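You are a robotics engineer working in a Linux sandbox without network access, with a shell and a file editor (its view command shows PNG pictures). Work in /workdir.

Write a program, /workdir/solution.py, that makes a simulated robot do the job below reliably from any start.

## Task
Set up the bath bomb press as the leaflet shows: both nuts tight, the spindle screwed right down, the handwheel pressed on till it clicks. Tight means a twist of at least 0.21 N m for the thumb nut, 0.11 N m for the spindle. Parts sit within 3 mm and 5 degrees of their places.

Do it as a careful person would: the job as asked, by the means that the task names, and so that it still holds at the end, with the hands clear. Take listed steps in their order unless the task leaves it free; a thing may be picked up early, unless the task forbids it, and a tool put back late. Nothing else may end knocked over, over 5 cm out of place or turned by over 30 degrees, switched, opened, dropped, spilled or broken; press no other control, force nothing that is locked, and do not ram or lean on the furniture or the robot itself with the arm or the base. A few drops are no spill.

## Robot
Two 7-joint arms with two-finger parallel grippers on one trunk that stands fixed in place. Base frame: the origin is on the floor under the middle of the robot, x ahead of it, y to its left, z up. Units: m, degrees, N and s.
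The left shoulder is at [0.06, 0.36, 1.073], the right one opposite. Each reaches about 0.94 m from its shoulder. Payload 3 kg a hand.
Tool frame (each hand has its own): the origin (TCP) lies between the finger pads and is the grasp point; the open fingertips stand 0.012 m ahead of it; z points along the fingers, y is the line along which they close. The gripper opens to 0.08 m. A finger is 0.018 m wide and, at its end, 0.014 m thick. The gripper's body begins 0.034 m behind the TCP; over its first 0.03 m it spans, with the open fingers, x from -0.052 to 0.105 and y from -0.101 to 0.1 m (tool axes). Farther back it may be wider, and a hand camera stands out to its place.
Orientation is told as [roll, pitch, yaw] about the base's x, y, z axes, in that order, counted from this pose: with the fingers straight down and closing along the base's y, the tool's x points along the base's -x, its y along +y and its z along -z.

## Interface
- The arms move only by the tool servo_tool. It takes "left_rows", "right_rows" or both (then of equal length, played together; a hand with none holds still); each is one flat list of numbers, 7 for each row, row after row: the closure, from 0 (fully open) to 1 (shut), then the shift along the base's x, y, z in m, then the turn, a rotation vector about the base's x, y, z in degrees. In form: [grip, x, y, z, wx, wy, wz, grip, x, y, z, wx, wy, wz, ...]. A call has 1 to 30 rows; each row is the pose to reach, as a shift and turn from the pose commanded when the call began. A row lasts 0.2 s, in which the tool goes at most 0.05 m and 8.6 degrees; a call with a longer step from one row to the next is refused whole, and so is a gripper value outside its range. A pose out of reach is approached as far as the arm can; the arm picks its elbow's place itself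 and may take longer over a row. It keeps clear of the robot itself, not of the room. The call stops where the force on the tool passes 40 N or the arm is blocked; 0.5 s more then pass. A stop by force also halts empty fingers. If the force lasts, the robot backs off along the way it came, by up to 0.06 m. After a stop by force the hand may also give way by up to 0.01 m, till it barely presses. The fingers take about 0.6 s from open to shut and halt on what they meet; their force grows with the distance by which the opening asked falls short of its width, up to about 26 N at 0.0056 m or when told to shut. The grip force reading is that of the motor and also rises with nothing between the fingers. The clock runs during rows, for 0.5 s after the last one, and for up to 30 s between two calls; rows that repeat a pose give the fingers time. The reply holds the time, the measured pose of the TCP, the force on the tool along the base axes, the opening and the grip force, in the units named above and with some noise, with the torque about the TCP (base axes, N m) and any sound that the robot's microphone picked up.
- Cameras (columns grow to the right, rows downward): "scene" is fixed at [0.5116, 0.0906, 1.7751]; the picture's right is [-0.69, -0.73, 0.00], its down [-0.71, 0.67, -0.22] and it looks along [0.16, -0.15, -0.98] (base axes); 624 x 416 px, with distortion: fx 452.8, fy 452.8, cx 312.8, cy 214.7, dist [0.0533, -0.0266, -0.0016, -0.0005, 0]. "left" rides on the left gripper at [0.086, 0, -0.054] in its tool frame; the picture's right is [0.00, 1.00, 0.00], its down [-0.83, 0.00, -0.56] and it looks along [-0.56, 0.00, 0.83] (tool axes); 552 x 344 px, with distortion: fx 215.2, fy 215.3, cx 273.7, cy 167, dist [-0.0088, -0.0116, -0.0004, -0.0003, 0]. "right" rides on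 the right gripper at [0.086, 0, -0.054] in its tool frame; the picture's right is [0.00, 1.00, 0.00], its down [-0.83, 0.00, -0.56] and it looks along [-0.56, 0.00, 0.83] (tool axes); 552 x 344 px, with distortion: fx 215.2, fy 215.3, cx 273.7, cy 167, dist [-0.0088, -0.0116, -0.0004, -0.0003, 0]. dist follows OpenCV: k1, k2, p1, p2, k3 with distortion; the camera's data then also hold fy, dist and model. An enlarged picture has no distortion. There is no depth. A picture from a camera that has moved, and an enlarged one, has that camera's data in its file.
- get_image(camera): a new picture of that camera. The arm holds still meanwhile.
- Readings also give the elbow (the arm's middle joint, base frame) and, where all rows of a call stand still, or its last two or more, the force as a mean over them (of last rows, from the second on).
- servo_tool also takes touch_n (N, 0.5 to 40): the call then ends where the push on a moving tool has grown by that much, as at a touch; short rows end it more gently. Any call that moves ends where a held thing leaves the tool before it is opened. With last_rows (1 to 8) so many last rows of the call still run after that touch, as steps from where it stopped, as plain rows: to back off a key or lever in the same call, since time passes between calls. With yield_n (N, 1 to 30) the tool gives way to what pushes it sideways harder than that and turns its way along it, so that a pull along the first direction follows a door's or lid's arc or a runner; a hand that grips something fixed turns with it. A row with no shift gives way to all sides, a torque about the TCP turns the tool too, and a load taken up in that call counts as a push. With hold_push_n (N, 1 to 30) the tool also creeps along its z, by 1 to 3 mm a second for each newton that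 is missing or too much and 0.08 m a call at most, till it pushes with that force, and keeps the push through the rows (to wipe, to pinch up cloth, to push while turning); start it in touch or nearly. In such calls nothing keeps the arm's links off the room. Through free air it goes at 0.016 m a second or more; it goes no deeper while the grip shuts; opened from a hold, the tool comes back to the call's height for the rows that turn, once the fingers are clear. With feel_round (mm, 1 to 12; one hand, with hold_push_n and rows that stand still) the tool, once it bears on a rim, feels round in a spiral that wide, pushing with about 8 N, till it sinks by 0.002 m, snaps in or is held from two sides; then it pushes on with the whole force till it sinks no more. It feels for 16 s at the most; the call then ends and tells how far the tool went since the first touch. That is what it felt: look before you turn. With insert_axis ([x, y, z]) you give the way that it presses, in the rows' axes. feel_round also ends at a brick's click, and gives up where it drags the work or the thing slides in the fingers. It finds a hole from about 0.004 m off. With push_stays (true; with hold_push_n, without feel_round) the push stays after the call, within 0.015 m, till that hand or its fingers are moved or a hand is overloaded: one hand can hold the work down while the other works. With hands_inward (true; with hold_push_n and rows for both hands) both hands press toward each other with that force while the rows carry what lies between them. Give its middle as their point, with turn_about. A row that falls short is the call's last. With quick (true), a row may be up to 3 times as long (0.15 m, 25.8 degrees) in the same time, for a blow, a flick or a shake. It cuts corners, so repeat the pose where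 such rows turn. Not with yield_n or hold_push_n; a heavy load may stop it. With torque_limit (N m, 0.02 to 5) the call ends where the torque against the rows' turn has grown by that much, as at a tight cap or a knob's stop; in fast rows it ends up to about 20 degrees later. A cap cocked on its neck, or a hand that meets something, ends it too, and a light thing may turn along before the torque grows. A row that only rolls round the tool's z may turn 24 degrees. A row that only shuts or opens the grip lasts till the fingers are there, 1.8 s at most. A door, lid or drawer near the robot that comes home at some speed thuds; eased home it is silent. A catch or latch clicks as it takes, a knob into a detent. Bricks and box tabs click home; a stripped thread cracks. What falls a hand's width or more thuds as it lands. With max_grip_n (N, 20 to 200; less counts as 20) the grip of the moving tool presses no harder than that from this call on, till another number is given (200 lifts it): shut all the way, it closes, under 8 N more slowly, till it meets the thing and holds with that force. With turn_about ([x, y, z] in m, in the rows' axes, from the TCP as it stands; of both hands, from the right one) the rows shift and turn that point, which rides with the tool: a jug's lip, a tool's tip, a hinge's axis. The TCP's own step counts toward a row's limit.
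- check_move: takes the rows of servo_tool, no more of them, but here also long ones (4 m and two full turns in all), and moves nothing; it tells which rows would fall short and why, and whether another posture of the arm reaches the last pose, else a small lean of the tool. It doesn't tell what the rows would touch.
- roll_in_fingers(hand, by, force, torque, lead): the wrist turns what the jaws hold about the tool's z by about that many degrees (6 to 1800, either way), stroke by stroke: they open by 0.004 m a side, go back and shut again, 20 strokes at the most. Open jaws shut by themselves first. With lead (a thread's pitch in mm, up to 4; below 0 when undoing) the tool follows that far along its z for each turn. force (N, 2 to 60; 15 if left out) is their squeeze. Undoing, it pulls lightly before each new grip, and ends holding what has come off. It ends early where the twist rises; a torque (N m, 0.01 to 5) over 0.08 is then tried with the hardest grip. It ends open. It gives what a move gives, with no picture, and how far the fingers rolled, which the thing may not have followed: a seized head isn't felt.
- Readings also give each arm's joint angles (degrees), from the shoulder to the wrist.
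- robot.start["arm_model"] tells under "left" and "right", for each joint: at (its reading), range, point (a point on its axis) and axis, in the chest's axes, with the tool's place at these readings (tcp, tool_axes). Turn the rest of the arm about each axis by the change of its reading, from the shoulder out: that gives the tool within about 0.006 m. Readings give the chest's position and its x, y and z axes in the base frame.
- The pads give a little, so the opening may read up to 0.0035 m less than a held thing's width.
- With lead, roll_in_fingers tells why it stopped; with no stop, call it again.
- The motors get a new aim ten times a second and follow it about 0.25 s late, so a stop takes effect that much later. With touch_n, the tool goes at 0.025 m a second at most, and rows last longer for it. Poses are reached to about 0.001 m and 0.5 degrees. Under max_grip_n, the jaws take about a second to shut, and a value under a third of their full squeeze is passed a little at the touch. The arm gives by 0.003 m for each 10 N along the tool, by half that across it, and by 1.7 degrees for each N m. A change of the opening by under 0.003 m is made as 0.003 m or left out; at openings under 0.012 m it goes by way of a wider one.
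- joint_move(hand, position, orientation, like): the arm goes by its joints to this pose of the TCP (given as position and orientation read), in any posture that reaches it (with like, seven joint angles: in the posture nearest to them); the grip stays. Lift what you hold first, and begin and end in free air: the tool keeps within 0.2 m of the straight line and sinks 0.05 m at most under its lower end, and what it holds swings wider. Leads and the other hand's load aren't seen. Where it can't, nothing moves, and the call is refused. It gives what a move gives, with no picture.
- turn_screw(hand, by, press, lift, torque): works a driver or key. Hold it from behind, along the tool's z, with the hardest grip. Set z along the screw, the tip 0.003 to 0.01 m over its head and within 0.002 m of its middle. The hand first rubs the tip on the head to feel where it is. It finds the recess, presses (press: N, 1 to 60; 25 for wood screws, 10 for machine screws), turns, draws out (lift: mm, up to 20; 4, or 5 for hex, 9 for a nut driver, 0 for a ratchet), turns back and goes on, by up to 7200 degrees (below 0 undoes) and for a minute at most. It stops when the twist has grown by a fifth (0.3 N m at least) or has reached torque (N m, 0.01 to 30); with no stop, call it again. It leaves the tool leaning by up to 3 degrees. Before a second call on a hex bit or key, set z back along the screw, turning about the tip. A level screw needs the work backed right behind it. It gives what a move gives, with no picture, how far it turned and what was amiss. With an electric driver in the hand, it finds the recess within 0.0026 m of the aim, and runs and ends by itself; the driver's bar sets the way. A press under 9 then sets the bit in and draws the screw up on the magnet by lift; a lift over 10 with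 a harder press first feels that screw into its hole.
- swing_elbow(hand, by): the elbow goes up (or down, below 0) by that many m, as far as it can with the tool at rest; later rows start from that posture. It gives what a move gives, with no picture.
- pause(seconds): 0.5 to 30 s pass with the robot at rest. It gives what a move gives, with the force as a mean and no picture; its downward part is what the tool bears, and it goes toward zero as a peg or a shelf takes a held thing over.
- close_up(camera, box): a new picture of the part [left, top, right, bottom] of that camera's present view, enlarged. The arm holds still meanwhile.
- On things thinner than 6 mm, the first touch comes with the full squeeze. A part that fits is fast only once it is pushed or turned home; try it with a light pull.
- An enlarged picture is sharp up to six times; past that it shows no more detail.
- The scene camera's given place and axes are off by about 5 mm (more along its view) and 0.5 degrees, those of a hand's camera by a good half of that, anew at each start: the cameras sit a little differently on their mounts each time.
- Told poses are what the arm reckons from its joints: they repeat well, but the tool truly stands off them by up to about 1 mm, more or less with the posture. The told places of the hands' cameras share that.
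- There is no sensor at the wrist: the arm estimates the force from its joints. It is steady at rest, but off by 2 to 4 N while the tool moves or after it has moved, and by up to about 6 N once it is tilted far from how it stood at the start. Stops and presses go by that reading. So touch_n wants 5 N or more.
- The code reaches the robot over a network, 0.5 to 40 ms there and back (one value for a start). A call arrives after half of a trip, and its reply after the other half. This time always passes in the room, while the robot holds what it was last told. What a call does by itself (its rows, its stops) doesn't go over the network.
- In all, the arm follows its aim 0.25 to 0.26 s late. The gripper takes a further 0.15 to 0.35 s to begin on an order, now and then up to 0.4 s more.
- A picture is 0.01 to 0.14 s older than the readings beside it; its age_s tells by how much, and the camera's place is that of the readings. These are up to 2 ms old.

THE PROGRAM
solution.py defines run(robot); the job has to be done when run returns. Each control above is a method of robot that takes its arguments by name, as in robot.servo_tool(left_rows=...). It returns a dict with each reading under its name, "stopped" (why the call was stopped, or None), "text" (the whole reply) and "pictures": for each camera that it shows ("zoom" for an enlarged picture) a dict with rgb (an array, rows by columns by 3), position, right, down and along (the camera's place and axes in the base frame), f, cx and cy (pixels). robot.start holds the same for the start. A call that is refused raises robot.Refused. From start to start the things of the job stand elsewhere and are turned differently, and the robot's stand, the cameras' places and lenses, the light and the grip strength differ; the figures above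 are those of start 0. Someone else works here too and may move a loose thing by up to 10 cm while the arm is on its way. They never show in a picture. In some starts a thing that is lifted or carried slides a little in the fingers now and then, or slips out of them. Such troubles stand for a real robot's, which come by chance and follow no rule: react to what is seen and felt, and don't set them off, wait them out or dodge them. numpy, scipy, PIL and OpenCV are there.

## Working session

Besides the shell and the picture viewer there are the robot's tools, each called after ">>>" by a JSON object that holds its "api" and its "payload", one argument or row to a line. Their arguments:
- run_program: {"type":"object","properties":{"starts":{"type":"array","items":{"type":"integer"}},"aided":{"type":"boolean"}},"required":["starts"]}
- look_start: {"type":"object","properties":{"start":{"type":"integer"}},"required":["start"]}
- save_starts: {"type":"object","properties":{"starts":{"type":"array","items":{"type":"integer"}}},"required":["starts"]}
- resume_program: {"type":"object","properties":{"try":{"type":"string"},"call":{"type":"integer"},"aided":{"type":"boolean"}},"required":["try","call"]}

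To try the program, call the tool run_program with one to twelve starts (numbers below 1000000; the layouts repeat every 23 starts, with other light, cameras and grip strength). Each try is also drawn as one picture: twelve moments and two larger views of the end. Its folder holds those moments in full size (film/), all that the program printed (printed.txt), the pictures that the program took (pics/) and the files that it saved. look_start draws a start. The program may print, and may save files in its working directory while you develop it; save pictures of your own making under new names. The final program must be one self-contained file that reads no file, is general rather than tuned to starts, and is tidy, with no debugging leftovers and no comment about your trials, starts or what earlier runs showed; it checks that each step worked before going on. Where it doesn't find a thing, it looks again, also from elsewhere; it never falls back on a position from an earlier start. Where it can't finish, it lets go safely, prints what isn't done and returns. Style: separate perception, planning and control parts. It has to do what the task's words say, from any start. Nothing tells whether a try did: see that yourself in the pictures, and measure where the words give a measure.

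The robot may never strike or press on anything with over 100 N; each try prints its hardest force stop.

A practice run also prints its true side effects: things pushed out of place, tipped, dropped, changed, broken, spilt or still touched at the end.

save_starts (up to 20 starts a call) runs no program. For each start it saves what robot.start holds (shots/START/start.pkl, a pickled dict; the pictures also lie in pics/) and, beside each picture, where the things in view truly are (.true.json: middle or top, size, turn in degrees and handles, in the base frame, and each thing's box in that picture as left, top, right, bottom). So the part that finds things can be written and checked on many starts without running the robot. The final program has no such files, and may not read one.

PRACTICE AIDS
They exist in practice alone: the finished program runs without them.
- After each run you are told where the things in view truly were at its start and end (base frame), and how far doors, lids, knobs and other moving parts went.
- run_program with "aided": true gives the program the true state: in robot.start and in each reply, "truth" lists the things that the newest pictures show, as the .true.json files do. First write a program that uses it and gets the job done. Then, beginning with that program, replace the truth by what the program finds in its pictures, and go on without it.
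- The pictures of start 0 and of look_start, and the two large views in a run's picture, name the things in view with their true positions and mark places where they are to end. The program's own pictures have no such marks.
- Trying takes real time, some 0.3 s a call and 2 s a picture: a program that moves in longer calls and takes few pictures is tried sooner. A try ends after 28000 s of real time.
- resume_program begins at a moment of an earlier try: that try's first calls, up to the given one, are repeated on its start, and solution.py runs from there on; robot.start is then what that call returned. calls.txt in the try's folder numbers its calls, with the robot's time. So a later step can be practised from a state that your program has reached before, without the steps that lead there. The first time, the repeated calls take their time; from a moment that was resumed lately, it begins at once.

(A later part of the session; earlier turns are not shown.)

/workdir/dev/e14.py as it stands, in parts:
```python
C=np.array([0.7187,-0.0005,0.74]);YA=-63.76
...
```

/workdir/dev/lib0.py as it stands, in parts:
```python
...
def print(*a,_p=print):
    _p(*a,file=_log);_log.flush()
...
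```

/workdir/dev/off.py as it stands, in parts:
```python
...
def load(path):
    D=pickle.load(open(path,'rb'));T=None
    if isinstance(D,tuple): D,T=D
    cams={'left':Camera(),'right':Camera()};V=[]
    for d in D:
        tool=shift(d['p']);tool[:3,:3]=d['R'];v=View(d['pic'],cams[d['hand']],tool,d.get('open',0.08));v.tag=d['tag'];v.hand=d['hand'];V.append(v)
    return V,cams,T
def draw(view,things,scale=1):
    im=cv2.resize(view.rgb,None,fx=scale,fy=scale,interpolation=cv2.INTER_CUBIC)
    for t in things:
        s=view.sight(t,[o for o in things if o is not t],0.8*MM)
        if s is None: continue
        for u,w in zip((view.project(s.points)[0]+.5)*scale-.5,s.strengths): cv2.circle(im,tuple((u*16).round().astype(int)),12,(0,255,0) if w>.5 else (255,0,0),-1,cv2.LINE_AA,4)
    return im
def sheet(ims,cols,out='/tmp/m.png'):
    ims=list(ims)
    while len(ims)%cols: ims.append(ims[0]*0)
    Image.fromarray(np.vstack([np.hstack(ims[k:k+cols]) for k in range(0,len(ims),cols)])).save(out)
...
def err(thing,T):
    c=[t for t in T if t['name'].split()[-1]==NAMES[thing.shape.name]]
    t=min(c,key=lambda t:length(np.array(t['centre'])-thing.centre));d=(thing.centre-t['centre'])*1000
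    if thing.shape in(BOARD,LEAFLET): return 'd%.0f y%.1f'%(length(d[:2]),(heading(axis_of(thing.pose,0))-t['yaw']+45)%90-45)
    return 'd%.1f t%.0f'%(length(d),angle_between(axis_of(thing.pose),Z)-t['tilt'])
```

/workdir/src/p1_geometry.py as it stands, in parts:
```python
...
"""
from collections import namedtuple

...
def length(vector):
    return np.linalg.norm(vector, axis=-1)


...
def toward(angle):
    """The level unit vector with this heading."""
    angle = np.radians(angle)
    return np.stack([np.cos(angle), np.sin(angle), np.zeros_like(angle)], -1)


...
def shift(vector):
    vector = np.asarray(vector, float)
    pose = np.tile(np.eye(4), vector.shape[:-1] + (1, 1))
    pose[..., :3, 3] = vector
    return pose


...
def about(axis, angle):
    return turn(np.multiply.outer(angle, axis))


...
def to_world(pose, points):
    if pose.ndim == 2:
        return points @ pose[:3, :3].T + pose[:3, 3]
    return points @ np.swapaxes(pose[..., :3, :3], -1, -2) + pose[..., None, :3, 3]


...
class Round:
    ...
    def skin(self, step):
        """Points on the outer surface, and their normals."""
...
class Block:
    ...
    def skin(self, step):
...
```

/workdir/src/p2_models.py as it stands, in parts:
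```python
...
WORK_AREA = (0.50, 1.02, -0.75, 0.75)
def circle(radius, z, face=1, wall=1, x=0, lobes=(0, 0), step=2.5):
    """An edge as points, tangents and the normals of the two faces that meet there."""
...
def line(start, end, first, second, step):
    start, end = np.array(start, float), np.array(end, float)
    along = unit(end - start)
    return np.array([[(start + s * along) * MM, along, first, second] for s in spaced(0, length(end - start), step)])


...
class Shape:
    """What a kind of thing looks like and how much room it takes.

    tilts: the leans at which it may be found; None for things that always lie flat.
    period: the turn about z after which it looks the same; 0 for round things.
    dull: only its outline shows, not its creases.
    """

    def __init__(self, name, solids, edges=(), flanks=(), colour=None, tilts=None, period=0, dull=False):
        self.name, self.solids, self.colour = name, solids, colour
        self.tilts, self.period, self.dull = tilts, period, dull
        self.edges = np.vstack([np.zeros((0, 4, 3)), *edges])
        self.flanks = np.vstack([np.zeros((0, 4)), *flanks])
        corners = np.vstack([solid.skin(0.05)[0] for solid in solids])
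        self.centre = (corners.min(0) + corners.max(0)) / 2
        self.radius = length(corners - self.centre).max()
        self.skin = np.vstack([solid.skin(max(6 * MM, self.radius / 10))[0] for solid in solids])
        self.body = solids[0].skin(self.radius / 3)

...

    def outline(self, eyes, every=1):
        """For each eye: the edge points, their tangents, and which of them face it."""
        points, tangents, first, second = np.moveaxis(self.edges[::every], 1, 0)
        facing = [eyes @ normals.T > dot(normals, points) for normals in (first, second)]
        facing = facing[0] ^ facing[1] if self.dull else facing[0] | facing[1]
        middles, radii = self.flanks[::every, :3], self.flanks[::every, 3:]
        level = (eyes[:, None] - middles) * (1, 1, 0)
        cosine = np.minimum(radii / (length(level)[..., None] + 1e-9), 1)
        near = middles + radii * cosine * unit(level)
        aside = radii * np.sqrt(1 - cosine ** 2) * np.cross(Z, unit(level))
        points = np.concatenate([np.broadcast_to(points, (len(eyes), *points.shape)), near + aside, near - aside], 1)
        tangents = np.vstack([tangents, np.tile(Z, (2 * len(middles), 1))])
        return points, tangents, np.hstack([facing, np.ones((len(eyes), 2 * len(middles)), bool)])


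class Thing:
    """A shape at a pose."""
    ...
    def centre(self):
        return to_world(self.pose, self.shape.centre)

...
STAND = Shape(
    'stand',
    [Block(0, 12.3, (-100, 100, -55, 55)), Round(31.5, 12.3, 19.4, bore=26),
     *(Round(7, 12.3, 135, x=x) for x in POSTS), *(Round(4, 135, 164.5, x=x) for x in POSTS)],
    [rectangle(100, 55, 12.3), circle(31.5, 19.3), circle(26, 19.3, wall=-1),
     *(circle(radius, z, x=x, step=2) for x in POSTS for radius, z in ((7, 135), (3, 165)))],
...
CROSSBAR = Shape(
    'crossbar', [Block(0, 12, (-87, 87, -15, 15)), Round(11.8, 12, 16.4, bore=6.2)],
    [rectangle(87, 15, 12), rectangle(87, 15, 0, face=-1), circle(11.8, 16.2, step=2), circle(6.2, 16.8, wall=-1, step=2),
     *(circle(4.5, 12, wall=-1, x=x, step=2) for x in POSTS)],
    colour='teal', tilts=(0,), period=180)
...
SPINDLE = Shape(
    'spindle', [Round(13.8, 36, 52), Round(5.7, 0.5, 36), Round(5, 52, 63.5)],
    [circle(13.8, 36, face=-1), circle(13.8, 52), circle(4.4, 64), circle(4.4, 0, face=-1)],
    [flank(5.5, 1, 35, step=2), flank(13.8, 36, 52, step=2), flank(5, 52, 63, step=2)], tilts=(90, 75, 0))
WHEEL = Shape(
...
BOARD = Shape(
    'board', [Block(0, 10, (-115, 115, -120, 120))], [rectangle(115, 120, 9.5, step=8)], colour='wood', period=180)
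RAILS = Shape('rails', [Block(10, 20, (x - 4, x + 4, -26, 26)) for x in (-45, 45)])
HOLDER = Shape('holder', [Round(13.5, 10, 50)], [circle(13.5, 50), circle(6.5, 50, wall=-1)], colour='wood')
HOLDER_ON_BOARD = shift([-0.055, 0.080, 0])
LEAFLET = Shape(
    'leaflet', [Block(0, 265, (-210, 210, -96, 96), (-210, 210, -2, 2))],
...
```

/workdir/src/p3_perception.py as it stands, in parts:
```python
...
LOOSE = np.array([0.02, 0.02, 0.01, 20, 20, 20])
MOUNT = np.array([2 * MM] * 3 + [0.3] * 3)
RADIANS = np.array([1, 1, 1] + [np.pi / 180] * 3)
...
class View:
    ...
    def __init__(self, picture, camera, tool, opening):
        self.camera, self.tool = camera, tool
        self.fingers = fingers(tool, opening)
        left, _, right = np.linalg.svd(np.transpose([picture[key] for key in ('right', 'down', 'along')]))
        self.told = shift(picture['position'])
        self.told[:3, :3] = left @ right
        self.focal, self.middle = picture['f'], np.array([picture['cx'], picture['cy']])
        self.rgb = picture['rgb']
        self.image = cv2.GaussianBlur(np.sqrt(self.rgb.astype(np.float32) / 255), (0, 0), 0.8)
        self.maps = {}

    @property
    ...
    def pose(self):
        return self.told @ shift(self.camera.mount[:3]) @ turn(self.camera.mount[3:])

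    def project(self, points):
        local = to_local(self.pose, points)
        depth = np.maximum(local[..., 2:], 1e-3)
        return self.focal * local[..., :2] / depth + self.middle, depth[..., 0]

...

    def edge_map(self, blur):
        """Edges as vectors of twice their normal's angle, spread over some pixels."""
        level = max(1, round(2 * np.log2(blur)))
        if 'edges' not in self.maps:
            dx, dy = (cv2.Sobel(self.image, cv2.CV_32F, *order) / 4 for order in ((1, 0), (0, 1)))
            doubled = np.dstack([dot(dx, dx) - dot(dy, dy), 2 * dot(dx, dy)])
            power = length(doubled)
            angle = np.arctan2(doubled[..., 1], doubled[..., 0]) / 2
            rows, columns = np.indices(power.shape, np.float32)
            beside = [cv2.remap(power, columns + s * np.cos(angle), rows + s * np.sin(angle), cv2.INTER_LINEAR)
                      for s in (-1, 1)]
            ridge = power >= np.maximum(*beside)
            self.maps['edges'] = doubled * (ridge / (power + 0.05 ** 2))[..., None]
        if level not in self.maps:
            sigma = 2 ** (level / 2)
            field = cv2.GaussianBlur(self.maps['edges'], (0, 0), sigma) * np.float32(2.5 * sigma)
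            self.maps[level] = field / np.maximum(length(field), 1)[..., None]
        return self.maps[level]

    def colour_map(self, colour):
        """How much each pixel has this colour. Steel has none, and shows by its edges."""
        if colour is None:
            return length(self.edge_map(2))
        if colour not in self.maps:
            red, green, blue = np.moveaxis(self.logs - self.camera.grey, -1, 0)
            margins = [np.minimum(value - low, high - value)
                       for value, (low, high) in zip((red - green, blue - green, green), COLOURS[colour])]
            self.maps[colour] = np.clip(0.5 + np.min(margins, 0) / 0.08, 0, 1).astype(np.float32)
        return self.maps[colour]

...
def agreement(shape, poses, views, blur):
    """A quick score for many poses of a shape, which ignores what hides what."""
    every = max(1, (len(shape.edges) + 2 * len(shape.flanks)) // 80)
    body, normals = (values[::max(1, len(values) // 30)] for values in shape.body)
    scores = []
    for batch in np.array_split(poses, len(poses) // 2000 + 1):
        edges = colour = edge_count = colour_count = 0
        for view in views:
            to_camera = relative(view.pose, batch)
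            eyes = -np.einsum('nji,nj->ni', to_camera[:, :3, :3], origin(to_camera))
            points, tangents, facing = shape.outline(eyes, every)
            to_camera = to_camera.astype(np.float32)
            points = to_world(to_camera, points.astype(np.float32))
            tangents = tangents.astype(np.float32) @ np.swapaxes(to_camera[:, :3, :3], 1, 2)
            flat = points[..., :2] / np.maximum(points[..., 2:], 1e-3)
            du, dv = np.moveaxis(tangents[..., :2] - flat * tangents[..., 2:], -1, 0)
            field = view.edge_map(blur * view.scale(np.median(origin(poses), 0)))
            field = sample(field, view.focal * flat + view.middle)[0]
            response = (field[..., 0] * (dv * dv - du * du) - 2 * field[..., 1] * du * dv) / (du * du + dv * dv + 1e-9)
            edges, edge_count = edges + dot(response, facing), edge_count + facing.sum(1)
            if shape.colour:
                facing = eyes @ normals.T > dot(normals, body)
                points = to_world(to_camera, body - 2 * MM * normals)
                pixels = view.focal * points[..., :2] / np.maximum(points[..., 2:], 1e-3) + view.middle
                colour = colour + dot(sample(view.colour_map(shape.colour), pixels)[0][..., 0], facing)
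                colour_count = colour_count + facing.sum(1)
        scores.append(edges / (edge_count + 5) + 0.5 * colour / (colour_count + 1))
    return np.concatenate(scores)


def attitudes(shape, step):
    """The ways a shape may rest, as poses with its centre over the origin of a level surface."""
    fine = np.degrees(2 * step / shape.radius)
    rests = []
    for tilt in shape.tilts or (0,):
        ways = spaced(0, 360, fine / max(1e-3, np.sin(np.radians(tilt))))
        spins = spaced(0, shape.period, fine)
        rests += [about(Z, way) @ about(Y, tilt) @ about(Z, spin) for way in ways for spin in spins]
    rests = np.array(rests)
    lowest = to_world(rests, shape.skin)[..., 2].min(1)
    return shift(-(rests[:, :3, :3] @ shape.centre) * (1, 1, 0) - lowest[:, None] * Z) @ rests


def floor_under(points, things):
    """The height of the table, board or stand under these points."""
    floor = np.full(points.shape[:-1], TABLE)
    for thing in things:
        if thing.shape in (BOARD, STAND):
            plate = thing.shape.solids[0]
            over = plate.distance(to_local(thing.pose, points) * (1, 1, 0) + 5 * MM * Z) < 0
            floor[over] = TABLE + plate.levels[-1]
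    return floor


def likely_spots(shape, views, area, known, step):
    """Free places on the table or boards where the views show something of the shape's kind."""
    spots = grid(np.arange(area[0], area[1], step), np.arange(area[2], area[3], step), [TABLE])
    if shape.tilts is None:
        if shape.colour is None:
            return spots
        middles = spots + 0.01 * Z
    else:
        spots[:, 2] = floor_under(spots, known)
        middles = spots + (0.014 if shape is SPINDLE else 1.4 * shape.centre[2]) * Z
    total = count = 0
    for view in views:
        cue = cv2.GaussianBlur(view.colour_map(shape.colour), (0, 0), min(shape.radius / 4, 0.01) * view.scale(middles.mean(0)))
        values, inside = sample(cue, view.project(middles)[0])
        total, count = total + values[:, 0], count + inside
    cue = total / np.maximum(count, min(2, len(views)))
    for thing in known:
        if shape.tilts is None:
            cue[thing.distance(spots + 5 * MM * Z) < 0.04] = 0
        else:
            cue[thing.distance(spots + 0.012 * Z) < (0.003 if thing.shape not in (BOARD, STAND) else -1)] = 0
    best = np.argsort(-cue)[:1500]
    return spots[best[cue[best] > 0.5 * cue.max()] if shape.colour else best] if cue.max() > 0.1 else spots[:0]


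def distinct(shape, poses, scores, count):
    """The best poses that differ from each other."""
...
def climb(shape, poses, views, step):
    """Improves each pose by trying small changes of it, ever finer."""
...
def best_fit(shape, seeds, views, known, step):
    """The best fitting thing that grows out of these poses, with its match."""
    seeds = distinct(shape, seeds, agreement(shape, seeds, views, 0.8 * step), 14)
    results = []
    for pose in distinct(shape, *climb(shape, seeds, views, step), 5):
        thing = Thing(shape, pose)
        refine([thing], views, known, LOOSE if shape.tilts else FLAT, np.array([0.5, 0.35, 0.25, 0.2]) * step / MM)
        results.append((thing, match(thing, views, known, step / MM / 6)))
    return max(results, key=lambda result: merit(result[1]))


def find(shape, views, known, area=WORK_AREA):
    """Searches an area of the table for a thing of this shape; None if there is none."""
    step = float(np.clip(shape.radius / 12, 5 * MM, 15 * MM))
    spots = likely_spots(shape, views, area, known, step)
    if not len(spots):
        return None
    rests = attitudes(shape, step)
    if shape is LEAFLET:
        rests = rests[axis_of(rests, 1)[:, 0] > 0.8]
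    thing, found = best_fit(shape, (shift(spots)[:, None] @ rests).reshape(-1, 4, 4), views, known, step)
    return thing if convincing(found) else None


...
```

```bash
cd /workdir/dev; (python t1.py 0 1 2 4 5 > /tmp/a.txt &  python t1.py 6 7 8 9 10 11 > /tmp/b.txt; wait); cat /tmp/a.txt /tmp/b.txt | sed 's/ [0-9.]*s;/;/g'
```

```text
 0 stand d2.6 t0 e0.70 c0.76; board d0 y-0.0 e0.71 c0.64; board d2 y-0.1 e0.68 c0.68; aflet d2 y-0.4 e0.61 c1.00;
   stand d0.7 t0 0.71 [[-0.92, -0.88, 0.6, -0.19, -0.01, 0.0], [1.45, 0.15, -1.34, 0.02, 0.08, -0.09]]
   holder [-0.055   0.0801] cup d1.3 t1 e0.77 c0.52; unger d0.7 t1 e0.63 c0.97; ssbar d0.9 t1 e0.81 c0.63; b nut d0.7 t3 e0.72 c1.00; b nut d0.7 t3 e0.73 c1.00; wheel d2.1 t3 e0.78 c0.99; leeve d0.7 t1 e0.75 c1.00; NO indle d212.1 t-40 e0.34 c1.00;
 1 stand d5.9 t0 e0.63 c0.62; board d8 y-0.1 e0.65 c0.55; board d5 y-0.1 e0.65 c0.61; aflet d1 y0.4 e0.55 c1.00;
   stand d0.8 t0 0.74 [[1.51, -0.48, 1.53, -0.14, 0.4, -0.07], [1.88, 3.11, 4.08, -0.24, -0.08, -0.1]]
 cup d1.4 t7 e0.74 c0.81; unger d0.8 t1 e0.77 c0.98; NO ssbar d22.4 t1 e0.48 c0.63; b nut d1.6 t4 e0.77 c0.89; b nut d1.5 t3 e0.77 c1.00; wheel d1.0 t3 e0.84 c0.99; leeve d0.4 t-1 e0.74 c1.00; indle d1.7 t-1 e0.59 c1.00;
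 2 stand d1.8 t0 e0.64 c0.75; board d1 y0.4 e0.73 c0.63; board d5 y-0.6 e0.70 c0.69; aflet d4 y0.6 e0.58 c1.00;
   stand d0.5 t0 0.74 [[1.59, 0.85, 1.51, -0.26, -0.12, -0.0], [-0.03, -1.36, 0.23, -0.12, 0.06, 0.04]]
   holder [-0.0552  0.0801] cup d1.2 t0 e0.82 c0.89; unger d0.7 t1 e0.66 c0.95; ssbar d0.7 t2 e0.83 c0.65; b nut d0.8 t3 e0.73 c1.00; b nut d0.6 t1 e0.73 c1.00; wheel d0.4 t2 e0.82 c0.99; leeve d0.9 t-1 e0.83 c1.00; indle d1.8 t-1 e0.66 c1.00;
 4 stand d0.9 t0 e0.70 c0.71; board d2 y-0.2 e0.71 c0.60; board d2 y1.3 e0.58 c0.66; aflet d2 y-0.3 e0.63 c1.00;
   stand d0.4 t0 0.71 [[2.48, -1.1, 1.26, -0.37, -0.25, 0.15], [-1.25, 1.3, 0.02, -0.03, -0.02, -0.4]]
   holder [-0.0545  0.0799] cup d0.7 t0 e0.80 c0.65; unger d0.9 t1 e0.72 c0.92; ssbar d0.7 t1 e0.87 c0.56; b nut d0.8 t3 e0.75 c0.99; b nut d1.0 t3 e0.74 c0.87; wheel d0.7 t2 e0.87 c0.94; leeve d1.1 t1 e0.70 c1.00; indle d12.1 t-41 e0.57 c1.00;
 5 stand d3.5 t0 e0.72 c0.68; board d3 y-0.1 e0.70 c0.71; board d6 y-0.1 e0.62 c0.66; aflet d5 y-0.1 e0.67 c1.00;
   stand d0.2 t0 0.71 [[2.89, 0.3, -1.23, 0.12, -0.15, 0.08], [3.57, 0.59, 1.44, 0.09, 0.16, 0.11]]
   holder [-0.0554  0.0803] cup d0.8 t-0 e0.79 c0.68; unger d1.3 t-1 e0.71 c0.93; ssbar d1.5 t0 e0.82 c0.60; b nut d2.6 t6 e0.75 c1.00; b nut d2.5 t5 e0.75 c1.00; wheel d1.9 t3 e0.81 c0.97; leeve d1.2 t-0 e0.76 c1.00; indle d3.3 t-1 e0.63 c1.00;

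 6 stand d5.1 t0 e0.64 c0.60; board d7 y0.2 e0.65 c0.64; board d5 y0.1 e0.58 c0.61; aflet d5 y-0.0 e0.52 c1.00;
   stand d0.2 t0 0.72 [[0.08, 2.16, -0.11, -0.39, 0.31, -0.24], [-1.17, 0.24, -0.47, -0.25, 0.32, 0.09]]
   holder [-0.055   0.0846] cup d1.3 t-0 e0.79 c0.64; unger d1.4 t1 e0.78 c0.94; ssbar d2.6 t0 e0.83 c0.55; b nut d2.4 t3 e0.71 c1.00; b nut d2.7 t4 e0.67 c0.96; wheel d3.2 t1 e0.74 c0.98; leeve d1.2 t0 e0.78 c1.00; indle d2.4 t2 e0.57 c1.00;
 7 stand d1.7 t0 e0.66 c0.67; board d1 y0.2 e0.62 c0.62; board d1 y0.2 e0.59 c0.67; aflet d5 y1.3 e0.53 c1.00;
   stand d1.1 t0 0.71 [[-0.3, -2.36, -0.26, -0.03, -0.17, 0.36], [2.15, 0.6, -6.94, -0.11, -0.37, 0.34]]
   holder [-0.0553  0.0803] cup d1.3 t1 e0.81 c0.46; unger d0.8 t1 e0.74 c0.95; ssbar d1.7 t0 e0.84 c0.58; b nut d0.4 t2 e0.78 c0.57; b nut d1.6 t3 e0.73 c0.97; wheel d2.5 t1 e0.85 c0.96; leeve d1.4 t1 e0.71 c1.00; NO indle d156.0 t-24 e0.41 c1.00;
 8 stand d5.9 t0 e0.66 c0.72; board d4 y-0.0 e0.70 c0.70; board d2 y0.2 e0.58 c0.78; aflet d7 y-0.0 e0.68 c1.00;
   stand d0.8 t0 0.75 [[0.41, -1.27, 3.27, 0.15, -0.3, -0.08], [0.71, -1.34, -2.59, 0.25, 0.29, 0.06]]
   holder [-0.055   0.0801] cup d1.3 t1 e0.87 c0.84; unger d1.3 t-1 e0.75 c0.99; NO ssbar d21.8 t4 e0.47 c0.71; b nut d1.8 t1 e0.83 c0.91; b nut d1.4 t2 e0.77 c1.00; wheel d1.6 t3 e0.88 c0.99; leeve d1.1 t1 e0.80 c1.00; indle d1.1 t-0 e0.67 c1.00;
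 9 stand d2.2 t0 e0.70 c0.80; board d1 y0.9 e0.72 c0.65; board d2 y-0.2 e0.69 c0.71; aflet d3 y0.1 e0.61 c1.00;
   stand d0.4 t0 0.75 [[-0.97, 0.71, 1.2, -0.04, 0.35, -0.27], [0.64, -2.64, 1.51, -0.09, -0.18, -0.13]]
   holder [-0.055   0.0801] cup d1.0 t1 e0.85 c0.99; unger d1.3 t-0 e0.67 c0.99; NO ssbar d20.0 t4 e0.46 c0.71; b nut d1.4 t3 e0.78 c0.98; b nut d0.8 t4 e0.76 c1.00; wheel d1.4 t3 e0.83 c0.98; leeve d1.0 t1 e0.79 c1.00; indle d1.5 t-1 e0.62 c1.00;
 10 stand d2.7 t0 e0.69 c0.76; board d2 y-0.1 e0.69 c0.65; board d4 y0.1 e0.65 c0.65; aflet d2 y0.2 e0.69 c1.00;
   stand d0.5 t0 0.74 [[1.14, -0.84, 0.29, -0.07, -0.05, -0.1], [1.42, 0.1, -2.44, -0.11, 0.27, -0.37]]
   holder [-0.0548  0.08  ] cup d2.0 t1 e0.75 c0.92; unger d2.2 t1 e0.64 c1.00; ssbar d15.5 t5 e0.56 c0.62; b nut d0.8 t1 e0.66 c1.00; b nut d1.0 t3 e0.70 c0.91; wheel d1.1 t2 e0.84 c0.96; leeve d2.5 t-1 e0.78 c1.00; indle d1.5 t1 e0.69 c1.00;
 11 stand d3.2 t0 e0.73 c0.71; board d2 y-0.1 e0.69 c0.67; board d4 y-0.3 e0.61 c0.73; aflet d3 y0.4 e0.59 c1.00;
   stand d0.8 t0 0.73 [[1.72, -0.62, -1.81, -0.16, -0.01, 0.14], [2.05, 0.0, -3.07, -0.13, 0.07, -0.06]]
   holder [-0.055   0.0802] cup d1.0 t0 e0.74 c0.59; unger d0.8 t-1 e0.69 c0.97; ssbar d0.2 t1 e0.88 c0.62; b nut d0.5 t2 e0.79 c0.89; b nut d1.2 t2 e0.79 c0.86; wheel d0.5 t2 e0.87 c0.98; leeve d1.3 t1 e0.67 c1.00; indle d0.6 t1 e0.65 c1.00;
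```

View /tmp/s3.png

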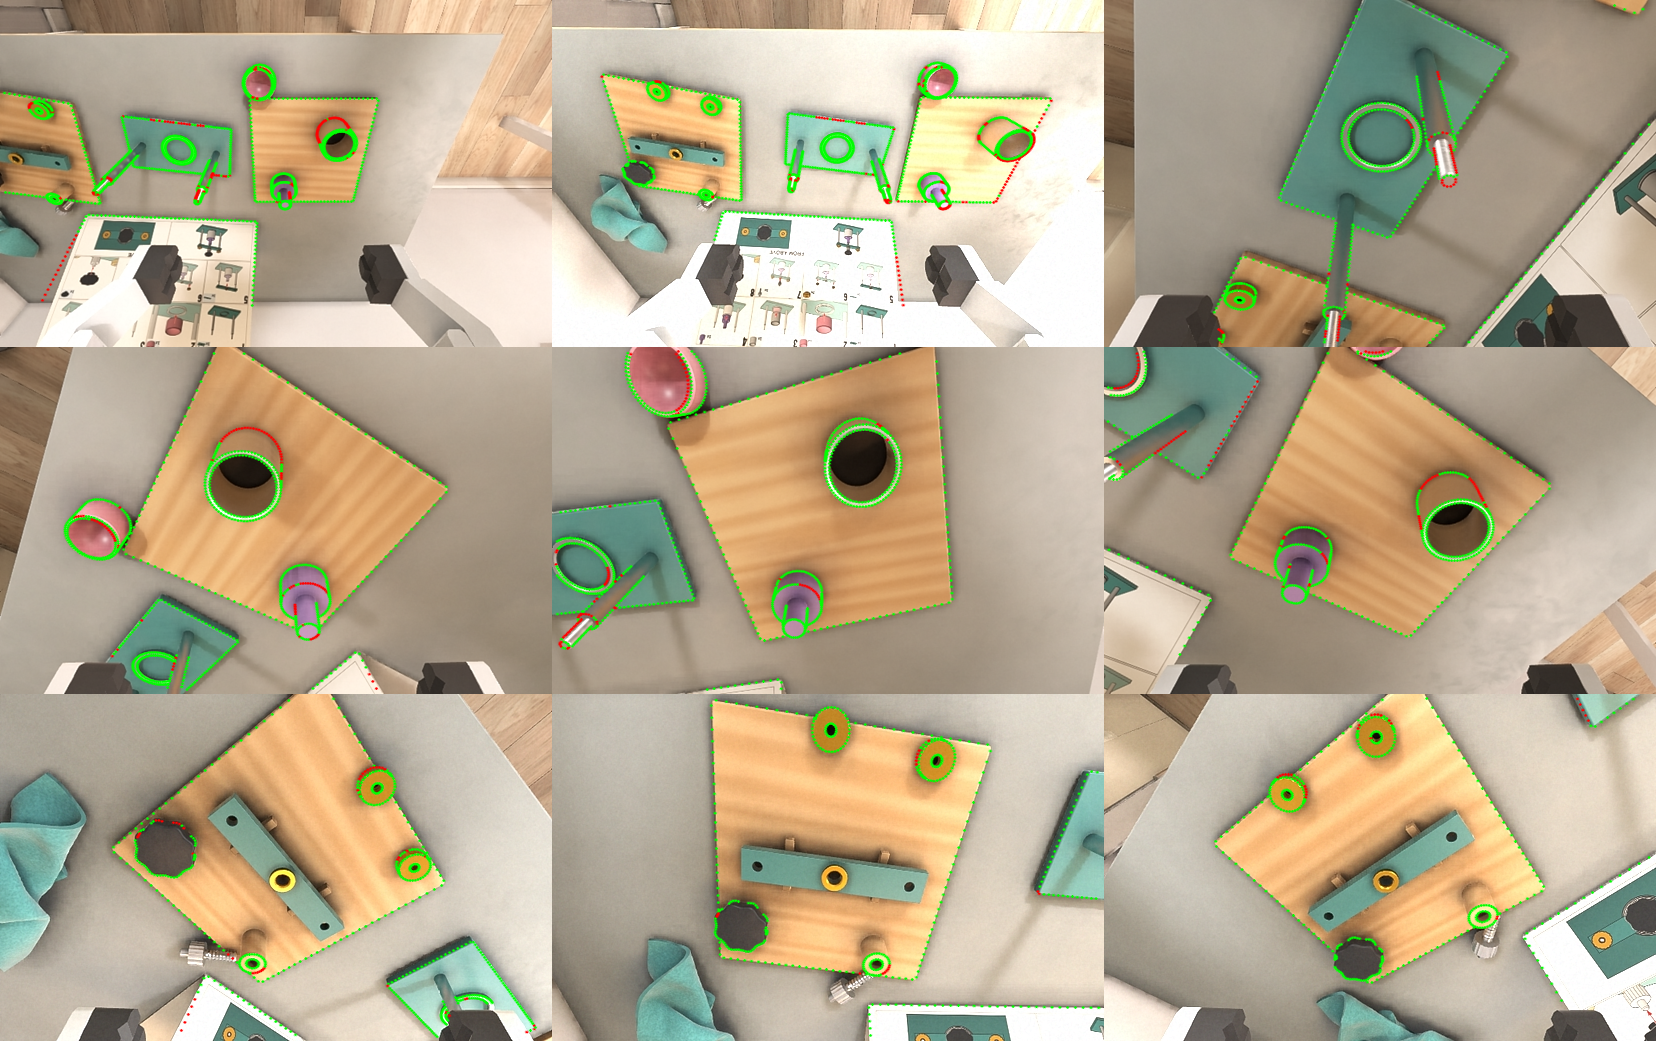

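```bash
cd /workdir/dev; python - <<'E'
import re
p='/workdir/src/p3_perception.py';s=open(p).read()
s=s.replace("""    lowest = to_world(rests, shape.skin)[..., 2].min(1)
    return shift(-(rests[:, :3, :3] @ shape.centre) * (1, 1, 0) - lowest[:, None] * Z) @ rests
""","""    lowest = to_world(rests, shape.skin)[..., 2].min(1)
    rests = shift(-(rests[:, :3, :3] @ shape.centre) * (1, 1, 0) - lowest[:, None] * Z) @ rests
    return np.concatenate([rests, shift(RAIL_HEIGHT * Z) @ rests]) if shape is CROSSBAR else rests
""")
s=s.replace("MOUNT = np.array([2 * MM] * 3 + [0.3] * 3)","MOUNT = np.array([2.5 * MM, 2.5 * MM, 4 * MM, 0.3, 0.3, 0.3])")
open(p,'w').write(s)
p='/workdir/src/p2_models.py';s=open(p).read()
s=s.replace("HOLDER = Shape(","RAIL_HEIGHT = 0.010\nHOLDER = Shape(")
open(p,'w').write(s)
s=open('t1.py').read()
s=s.replace("    sheet(","    pickle.dump(([(t.shape.name,t.pose) for t in known],{h:(c.mount,c.grey) for h,c in cams.items()}),open('/tmp/k%d.pkl'%k,'wb'))\n    sheet(")
open('t1.py','w').write(s)
E
cat >> off.py <<'E'
SHAPES={s.name:s for s in list(globals().values()) if isinstance(s,Shape)}
def restore(k):
    V,cams,T=load('/workdir/runs/010_start%d/data.pkl'%k);K,C=pickle.load(open('/tmp/k%d.pkl'%k,'rb'))
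    for h in C: cams[h].mount,cams[h].grey=C[h]
    return V,cams,T,[Thing(SHAPES[n],p) for n,p in K]
E
(python t1.py 0 1 3 4 > /tmp/a.txt &  python t1.py 7 8 9 10 > /tmp/b.txt; wait); cat /tmp/a.txt /tmp/b.txt | grep -o "\(NO \)\?ssbar[^;]*;"
cat > t2.py <<'E'
from off import *
ims=[]
for k in (0,3,4,7):
    V,cams,T,known=restore(k);known=[t for t in known if t.shape is not SPINDLE];vs=[v for v in V if v.tag=='board' and v.hand=='right']
    c=np.array([t for t in T if t['name']=='spindle'][0]['centre'])
    spots=likely_spots(SPINDLE,vs,WORK_AREA,known,5*MM);print(k,'spot dist',length(spots-c)[np.argsort(length((spots-c)[:,:2]))[:1]],np.sort(length((spots-c)[:,:2]))[:3],spots[np.argmin(length((spots-c)[:,:2]))],c)
    seeds=shift(c)@about(Z,np.arange(0,360,5.))@about(Y,90)@shift(-SPINDLE.centre)
    th,m=best_fit(SPINDLE,seeds,vs,known,3*MM);print(err(th,T),m,[agreement(SPINDLE,th.pose[None],vs,b*MM) for b in (4,3,2,1)])
    S=(shift(spots)[:,None]@attitudes(SPINDLE,5*MM)).reshape(-1,4,4);sc=agreement(SPINDLE,S,vs,4*MM);d=distinct(SPINDLE,S,sc,14)
    print(len(S),agreement(SPINDLE,d,vs,4*MM).round(2),(length(to_world(d,SPINDLE.centre[None])[:,0]-c)*1000).round())
    for v in vs:
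        u=(v.project(c)[0]*3).astype(int);im=np.pad(draw(v,known+[th],3),((200,200),(200,200),(0,0)));ims.append(im[u[1]+50:u[1]+350,u[0]+50:u[0]+350])
sheet(ims,6)
E
python t2.py
```

```text
ssbar d0.8 t1 e0.81 c0.63 0.8s;
NO ssbar d22.2 t1 e0.47 c0.63 0.7s;
NO ssbar d17.6 t5 e0.48 c0.64 0.7s;
ssbar d0.7 t1 e0.87 c0.57 0.9s;
ssbar d1.8 t0 e0.84 c0.59 0.8s;
NO ssbar d22.9 t4 e0.46 c0.70 0.9s;
NO ssbar d19.6 t4 e0.46 c0.70 0.8s;
ssbar d15.4 t5 e0.57 c0.64 0.7s;
0 spot dist [0.0141] [0.0014 0.0041 0.0041] [ 0.87 -0.3   0.75] [ 0.869 -0.299  0.764]
d3.2 t-1 Match(edges=np.float64(0.6003121449608744), colour=1.0, count=354) [array([0.1757]), array([0.2427]), array([0.2881]), array([0.3052])]
63000 [0.23 0.23 0.25 0.21 0.21 0.21 0.24 0.22 0.23 0.21 0.21 0.21 0.21 0.19] [242. 206. 106. 204. 256. 197. 204. 196. 217. 198. 205.  96. 222. 207.]
3 spot dist [0.0151] [0.002  0.003  0.0054] [ 0.94 -0.38  0.74] [ 0.942 -0.38   0.755]
d1.0 t0 Match(edges=np.float64(0.7146299747489219), colour=1.0, count=333) [array([0.2939]), array([0.3362]), array([0.3581]), array([0.3599])]
63000 [0.27 0.27 0.27 0.25 0.24 0.25 0.24 0.22 0.27 0.26 0.23 0.25 0.24 0.24] [170. 188. 148. 179. 190. 191. 145. 177. 252. 127. 208. 168. 180. 155.]
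4 spot dist [0.0142] [0.0022 0.0032 0.0045] [ 0.865 -0.205  0.75 ] [ 0.866 -0.207  0.764]
d0.3 t0 Match(edges=np.float64(0.659285418058087), colour=1.0, count=290) [array([0.1522]), array([0.1991]), array([0.242]), array([0.262])]
63000 [0.3  0.29 0.23 0.26 0.22 0.26 0.26 0.26 0.26 0.2  0.23 0.24 0.24 0.22] [283. 298. 126. 131. 118. 116. 108. 100. 180. 111.  13. 139.  93.  99.]
7 spot dist [0.0162] [0.0022 0.0032 0.0045] [ 0.88  -0.185  0.74 ] [ 0.882 -0.184  0.756]
d2.5 t0 Match(edges=np.float64(0.6577498708959458), colour=1.0, count=271) [array([0.175]), array([0.229]), array([0.2717]), array([0.2921])]
63000 [0.32 0.28 0.28 0.29 0.27 0.27 0.26 0.23 0.23 0.22 0.24 0.25 0.25 0.2 ] [258. 267. 277. 147. 287. 157. 136. 120. 235. 111. 237. 113.  97. 164.]
```

View /tmp/m.png

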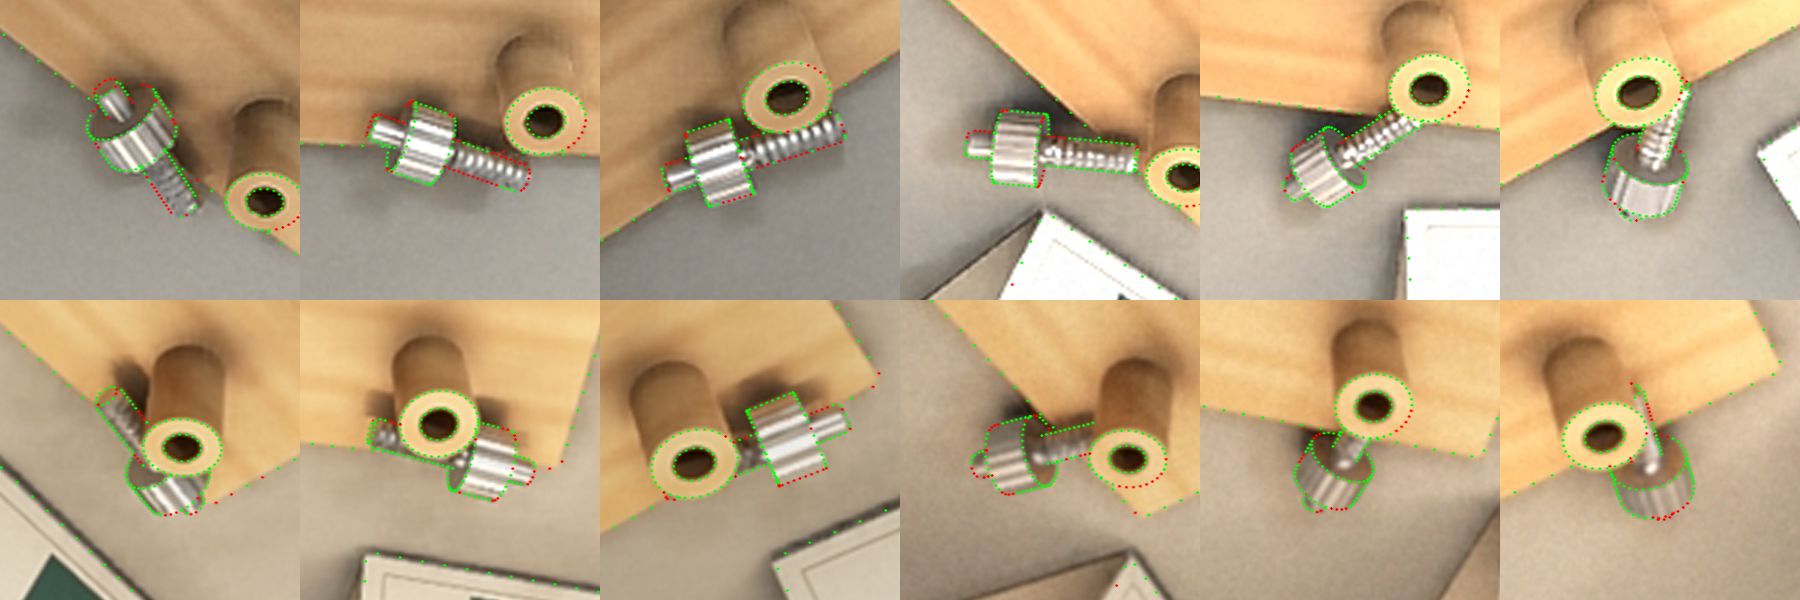

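```bash
cd /workdir/dev; python - <<'E'
p='/workdir/src/p3_perception.py';s=open(p).read()
s=s.replace("""        self.maps = {}
""","""        self.heeded = np.ones(self.rgb.shape[:2], np.uint8)
        self.maps = {}
""")
s=s.replace("""    def edge_map(self, blur):""","""    def without(self, things):
        \"\"\"A copy whose maps leave out what these things account for.\"\"\"
        view = copy.copy(self)
        view.heeded, view.maps = self.heeded.copy(), {}
        for thing in (*things, *self.fingers):
            for solid in thing.shape.solids:
                pixels, depth = self.project(to_world(thing.pose, solid.skin(min(0.03, thing.shape.radius / 5))[0]))
                if (depth > 0.02).sum() < 3:
                    continue
                hull = cv2.convexHull(np.rint(pixels[depth > 0.02]).astype(np.int32))
                cv2.polylines(view.heeded, [hull], True, 0, 5)
                if solid not in PLATES:
                    cv2.fillConvexPoly(view.heeded, hull, 0)
        return view

    def edge_map(self, blur):""")
s=s.replace("ridge = power >= np.maximum(*beside)","ridge = (power >= np.maximum(*beside)) * self.heeded")
s=s.replace("return length(self.edge_map(2))","return length(self.edge_map(1))")
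s=s.replace("self.maps[colour] = np.clip(0.5 + np.min(margins, 0) / 0.08, 0, 1).astype(np.float32)","self.maps[colour] = np.clip(0.5 + np.min(margins, 0) / 0.08, 0, 1).astype(np.float32) * self.heeded")
s=s.replace("level = max(1, round(2 * np.log2(blur)))","level = max(0, round(2 * np.log2(blur)))")
s=s.replace("best[cue[best] > 0.5 * cue.max()] if shape.colour else best]","best[cue[best] > 0.25 * cue.max()]]")
s=s.replace("""    seeds = distinct(shape, seeds, agreement(shape, seeds, views, 0.8 * step), 14)
    results = []
    for pose in distinct(shape, *climb(shape, seeds, views, step), 5):""","""    seeds = distinct(shape, seeds, agreement(shape, seeds, views, 0.8 * step), 14)
    results = []
    for pose in distinct(shape, *climb(shape, seeds, views, step), 5):""")
s=s.replace("""    spots = likely_spots(shape, views, area, known, step)
""","""    views = [view.without(known) for view in views]
    spots = likely_spots(shape, views, area, known, step)
""")
s=s.replace("""    every = max(1, (len(shape.edges) + 2 * len(shape.flanks)) // 80)
""","")
s=s.replace("shape.outline(eyes, every)","shape.outline(eyes, rough=True)")
s=s.replace("""        if thing.shape in (BOARD, STAND):
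            plate = thing.shape.solids[0]
""","""        plate = thing.shape.solids[0]
        if plate in PLATES:
""")
open(p,'w').write(s)
p='/workdir/src/p2_models.py';s=open(p).read()
s=s.replace("""    dull: only its outline shows, not its creases.
""","""    dull: only its outline shows, not its creases.
    grain: ridges that help to spot it, though their exact places aren't known.
""")
s=s.replace("period=0, dull=False):","period=0, dull=False, grain=()):")
s=s.replace("""        corners = np.vstack([solid.skin(0.05)""","""        every = max(1, (len(self.edges) + 2 * len(self.flanks)) // 80)
        self.rough = np.vstack([self.edges[::every], *grain]), self.flanks[::every]
        corners = np.vstack([solid.skin(0.05)""")
s=s.replace("""    def outline(self, eyes, every=1):""","""    def outline(self, eyes, rough=False):""")
s=s.replace("""        points, tangents, first, second = np.moveaxis(self.edges[::every], 1, 0)
""","""        edges, flanks = self.rough if rough else (self.edges, self.flanks)
        points, tangents, first, second = np.moveaxis(edges, 1, 0)
""")
s=s.replace("middles, radii = self.flanks[::every, :3], self.flanks[::every, 3:]","middles, radii = flanks[:, :3], flanks[:, 3:]")
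s=s.replace("tilts=(90, 75, 0))","""tilts=(90, 75, 0),
    grain=[*(line(13.8 * out + 39 * Z, 13.8 * out + 49 * Z, out, out, 5) for out in toward(np.arange(0, 360, 30))),
           *(circle(5, z, face=0)[::2] for z in range(4, 34, 4))])""")
s=s.replace("LEAFLET = Shape(","PLATES = (BOARD.solids[0], STAND.solids[0])\nLEAFLET = Shape(")
open(p,'w').write(s)
p='/workdir/src/p1_geometry.py';s=open(p).read()
s=s.replace("from collections","import copy\nfrom collections");open(p,'w').write(s)
E
(python t1.py 0 1 2 3 4 5 > /tmp/a.txt &  python t1.py 6 7 8 9 10 11 > /tmp/b.txt; wait); cat /tmp/a.txt /tmp/b.txt | grep -v "^   stand" | sed 's/ c[0-9.]* [0-9.]*s;/;/g; s/holder \[[^]]*\]/H/' | grep -v aflet; cat /tmp/a.txt /tmp/b.txt | grep -o "NO [^;]*;"
```

```text
   H cup d2.9 t5 e0.63; unger d0.7 t1 e0.63; ssbar d0.8 t1 e0.81; b nut d0.7 t3 e0.73; b nut d1.2 t4 e0.71; wheel d2.0 t3 e0.79; leeve d0.7 t1 e0.75; NO indle d209.5 t-27 e0.36;
 cup d2.2 t5 e0.68; unger d0.8 t1 e0.77; ssbar d0.5 t1 e0.89; b nut d1.6 t4 e0.78; b nut d1.4 t3 e0.77; wheel d0.8 t3 e0.86; leeve d0.4 t-1 e0.74; indle d1.6 t-1 e0.58;
   H cup d0.9 t0 e0.82; unger d0.7 t1 e0.66; ssbar d0.7 t2 e0.83; b nut d0.8 t3 e0.73; b nut d0.7 t2 e0.72; wheel d0.4 t2 e0.83; leeve d0.9 t-1 e0.83; indle d1.8 t-1 e0.66;
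   H cup d3.2 t1 e0.77; unger d0.9 t1 e0.73; ssbar d0.8 t1 e0.88; b nut d0.2 t2 e0.73; b nut d1.1 t1 e0.72; wheel d0.9 t3 e0.81; leeve d1.8 t1 e0.77; NO indle d177.2 t-26 e0.39;
   H cup d0.7 t0 e0.80; unger d0.9 t1 e0.72; ssbar d0.7 t1 e0.87; b nut d0.8 t3 e0.74; b nut d1.0 t3 e0.73; wheel d0.8 t2 e0.87; leeve d1.1 t1 e0.70; NO indle d29.4 t-35 e0.48;
   H cup d0.8 t-0 e0.79; unger d1.3 t-0 e0.71; ssbar d1.4 t0 e0.82; b nut d2.4 t4 e0.75; b nut d1.9 t2 e0.70; wheel d1.9 t3 e0.82; leeve d1.2 t-0 e0.76; indle d3.2 t-0 e0.64;

   H cup d1.3 t-0 e0.79; unger d1.4 t1 e0.78; ssbar d2.6 t0 e0.84; b nut d2.4 t3 e0.71; b nut d2.7 t4 e0.67; wheel d2.4 t16 e0.63; leeve d1.2 t0 e0.78; indle d5.4 t-7 e0.52;
   H cup d1.3 t1 e0.81; unger d0.8 t1 e0.74; ssbar d1.8 t0 e0.84; b nut d1.5 t5 e0.72; b nut d0.4 t1 e0.78; wheel d2.6 t1 e0.85; leeve d1.4 t1 e0.71; indle d24.0 t-7 e0.52;
   H cup d1.3 t1 e0.88; unger d1.2 t-1 e0.75; ssbar d1.1 t0 e0.89; b nut d1.9 t2 e0.83; b nut d1.4 t2 e0.76; wheel d1.6 t3 e0.87; leeve d1.1 t1 e0.80; indle d1.1 t-0 e0.67;
   H cup d1.0 t1 e0.85; unger d1.3 t-0 e0.67; ssbar d0.9 t1 e0.88; b nut d1.4 t2 e0.77; b nut d0.8 t4 e0.76; wheel d1.4 t3 e0.83; leeve d1.1 t1 e0.79; NO indle d252.4 t-32 e0.33;
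   H cup d2.1 t1 e0.75; unger d2.2 t1 e0.65; ssbar d0.7 t1 e0.86; b nut d0.8 t5 e0.67; b nut d1.3 t8 e0.67; wheel d1.1 t2 e0.84; leeve d2.5 t-1 e0.78; indle d1.4 t0 e0.69;
   H cup d1.0 t0 e0.74; unger d0.8 t-1 e0.69; ssbar d0.2 t1 e0.88; b nut d0.5 t1 e0.78; b nut d1.2 t2 e0.78; wheel d0.5 t2 e0.87; leeve d1.2 t1 e0.67; indle d0.7 t1 e0.63;
NO indle d209.5 t-27 e0.36 c1.00 4.4s;
NO indle d177.2 t-26 e0.39 c1.00 4.5s;
NO indle d29.4 t-35 e0.48 c1.00 4.2s;
NO indle d252.4 t-32 e0.33 c1.00 4.3s;
```

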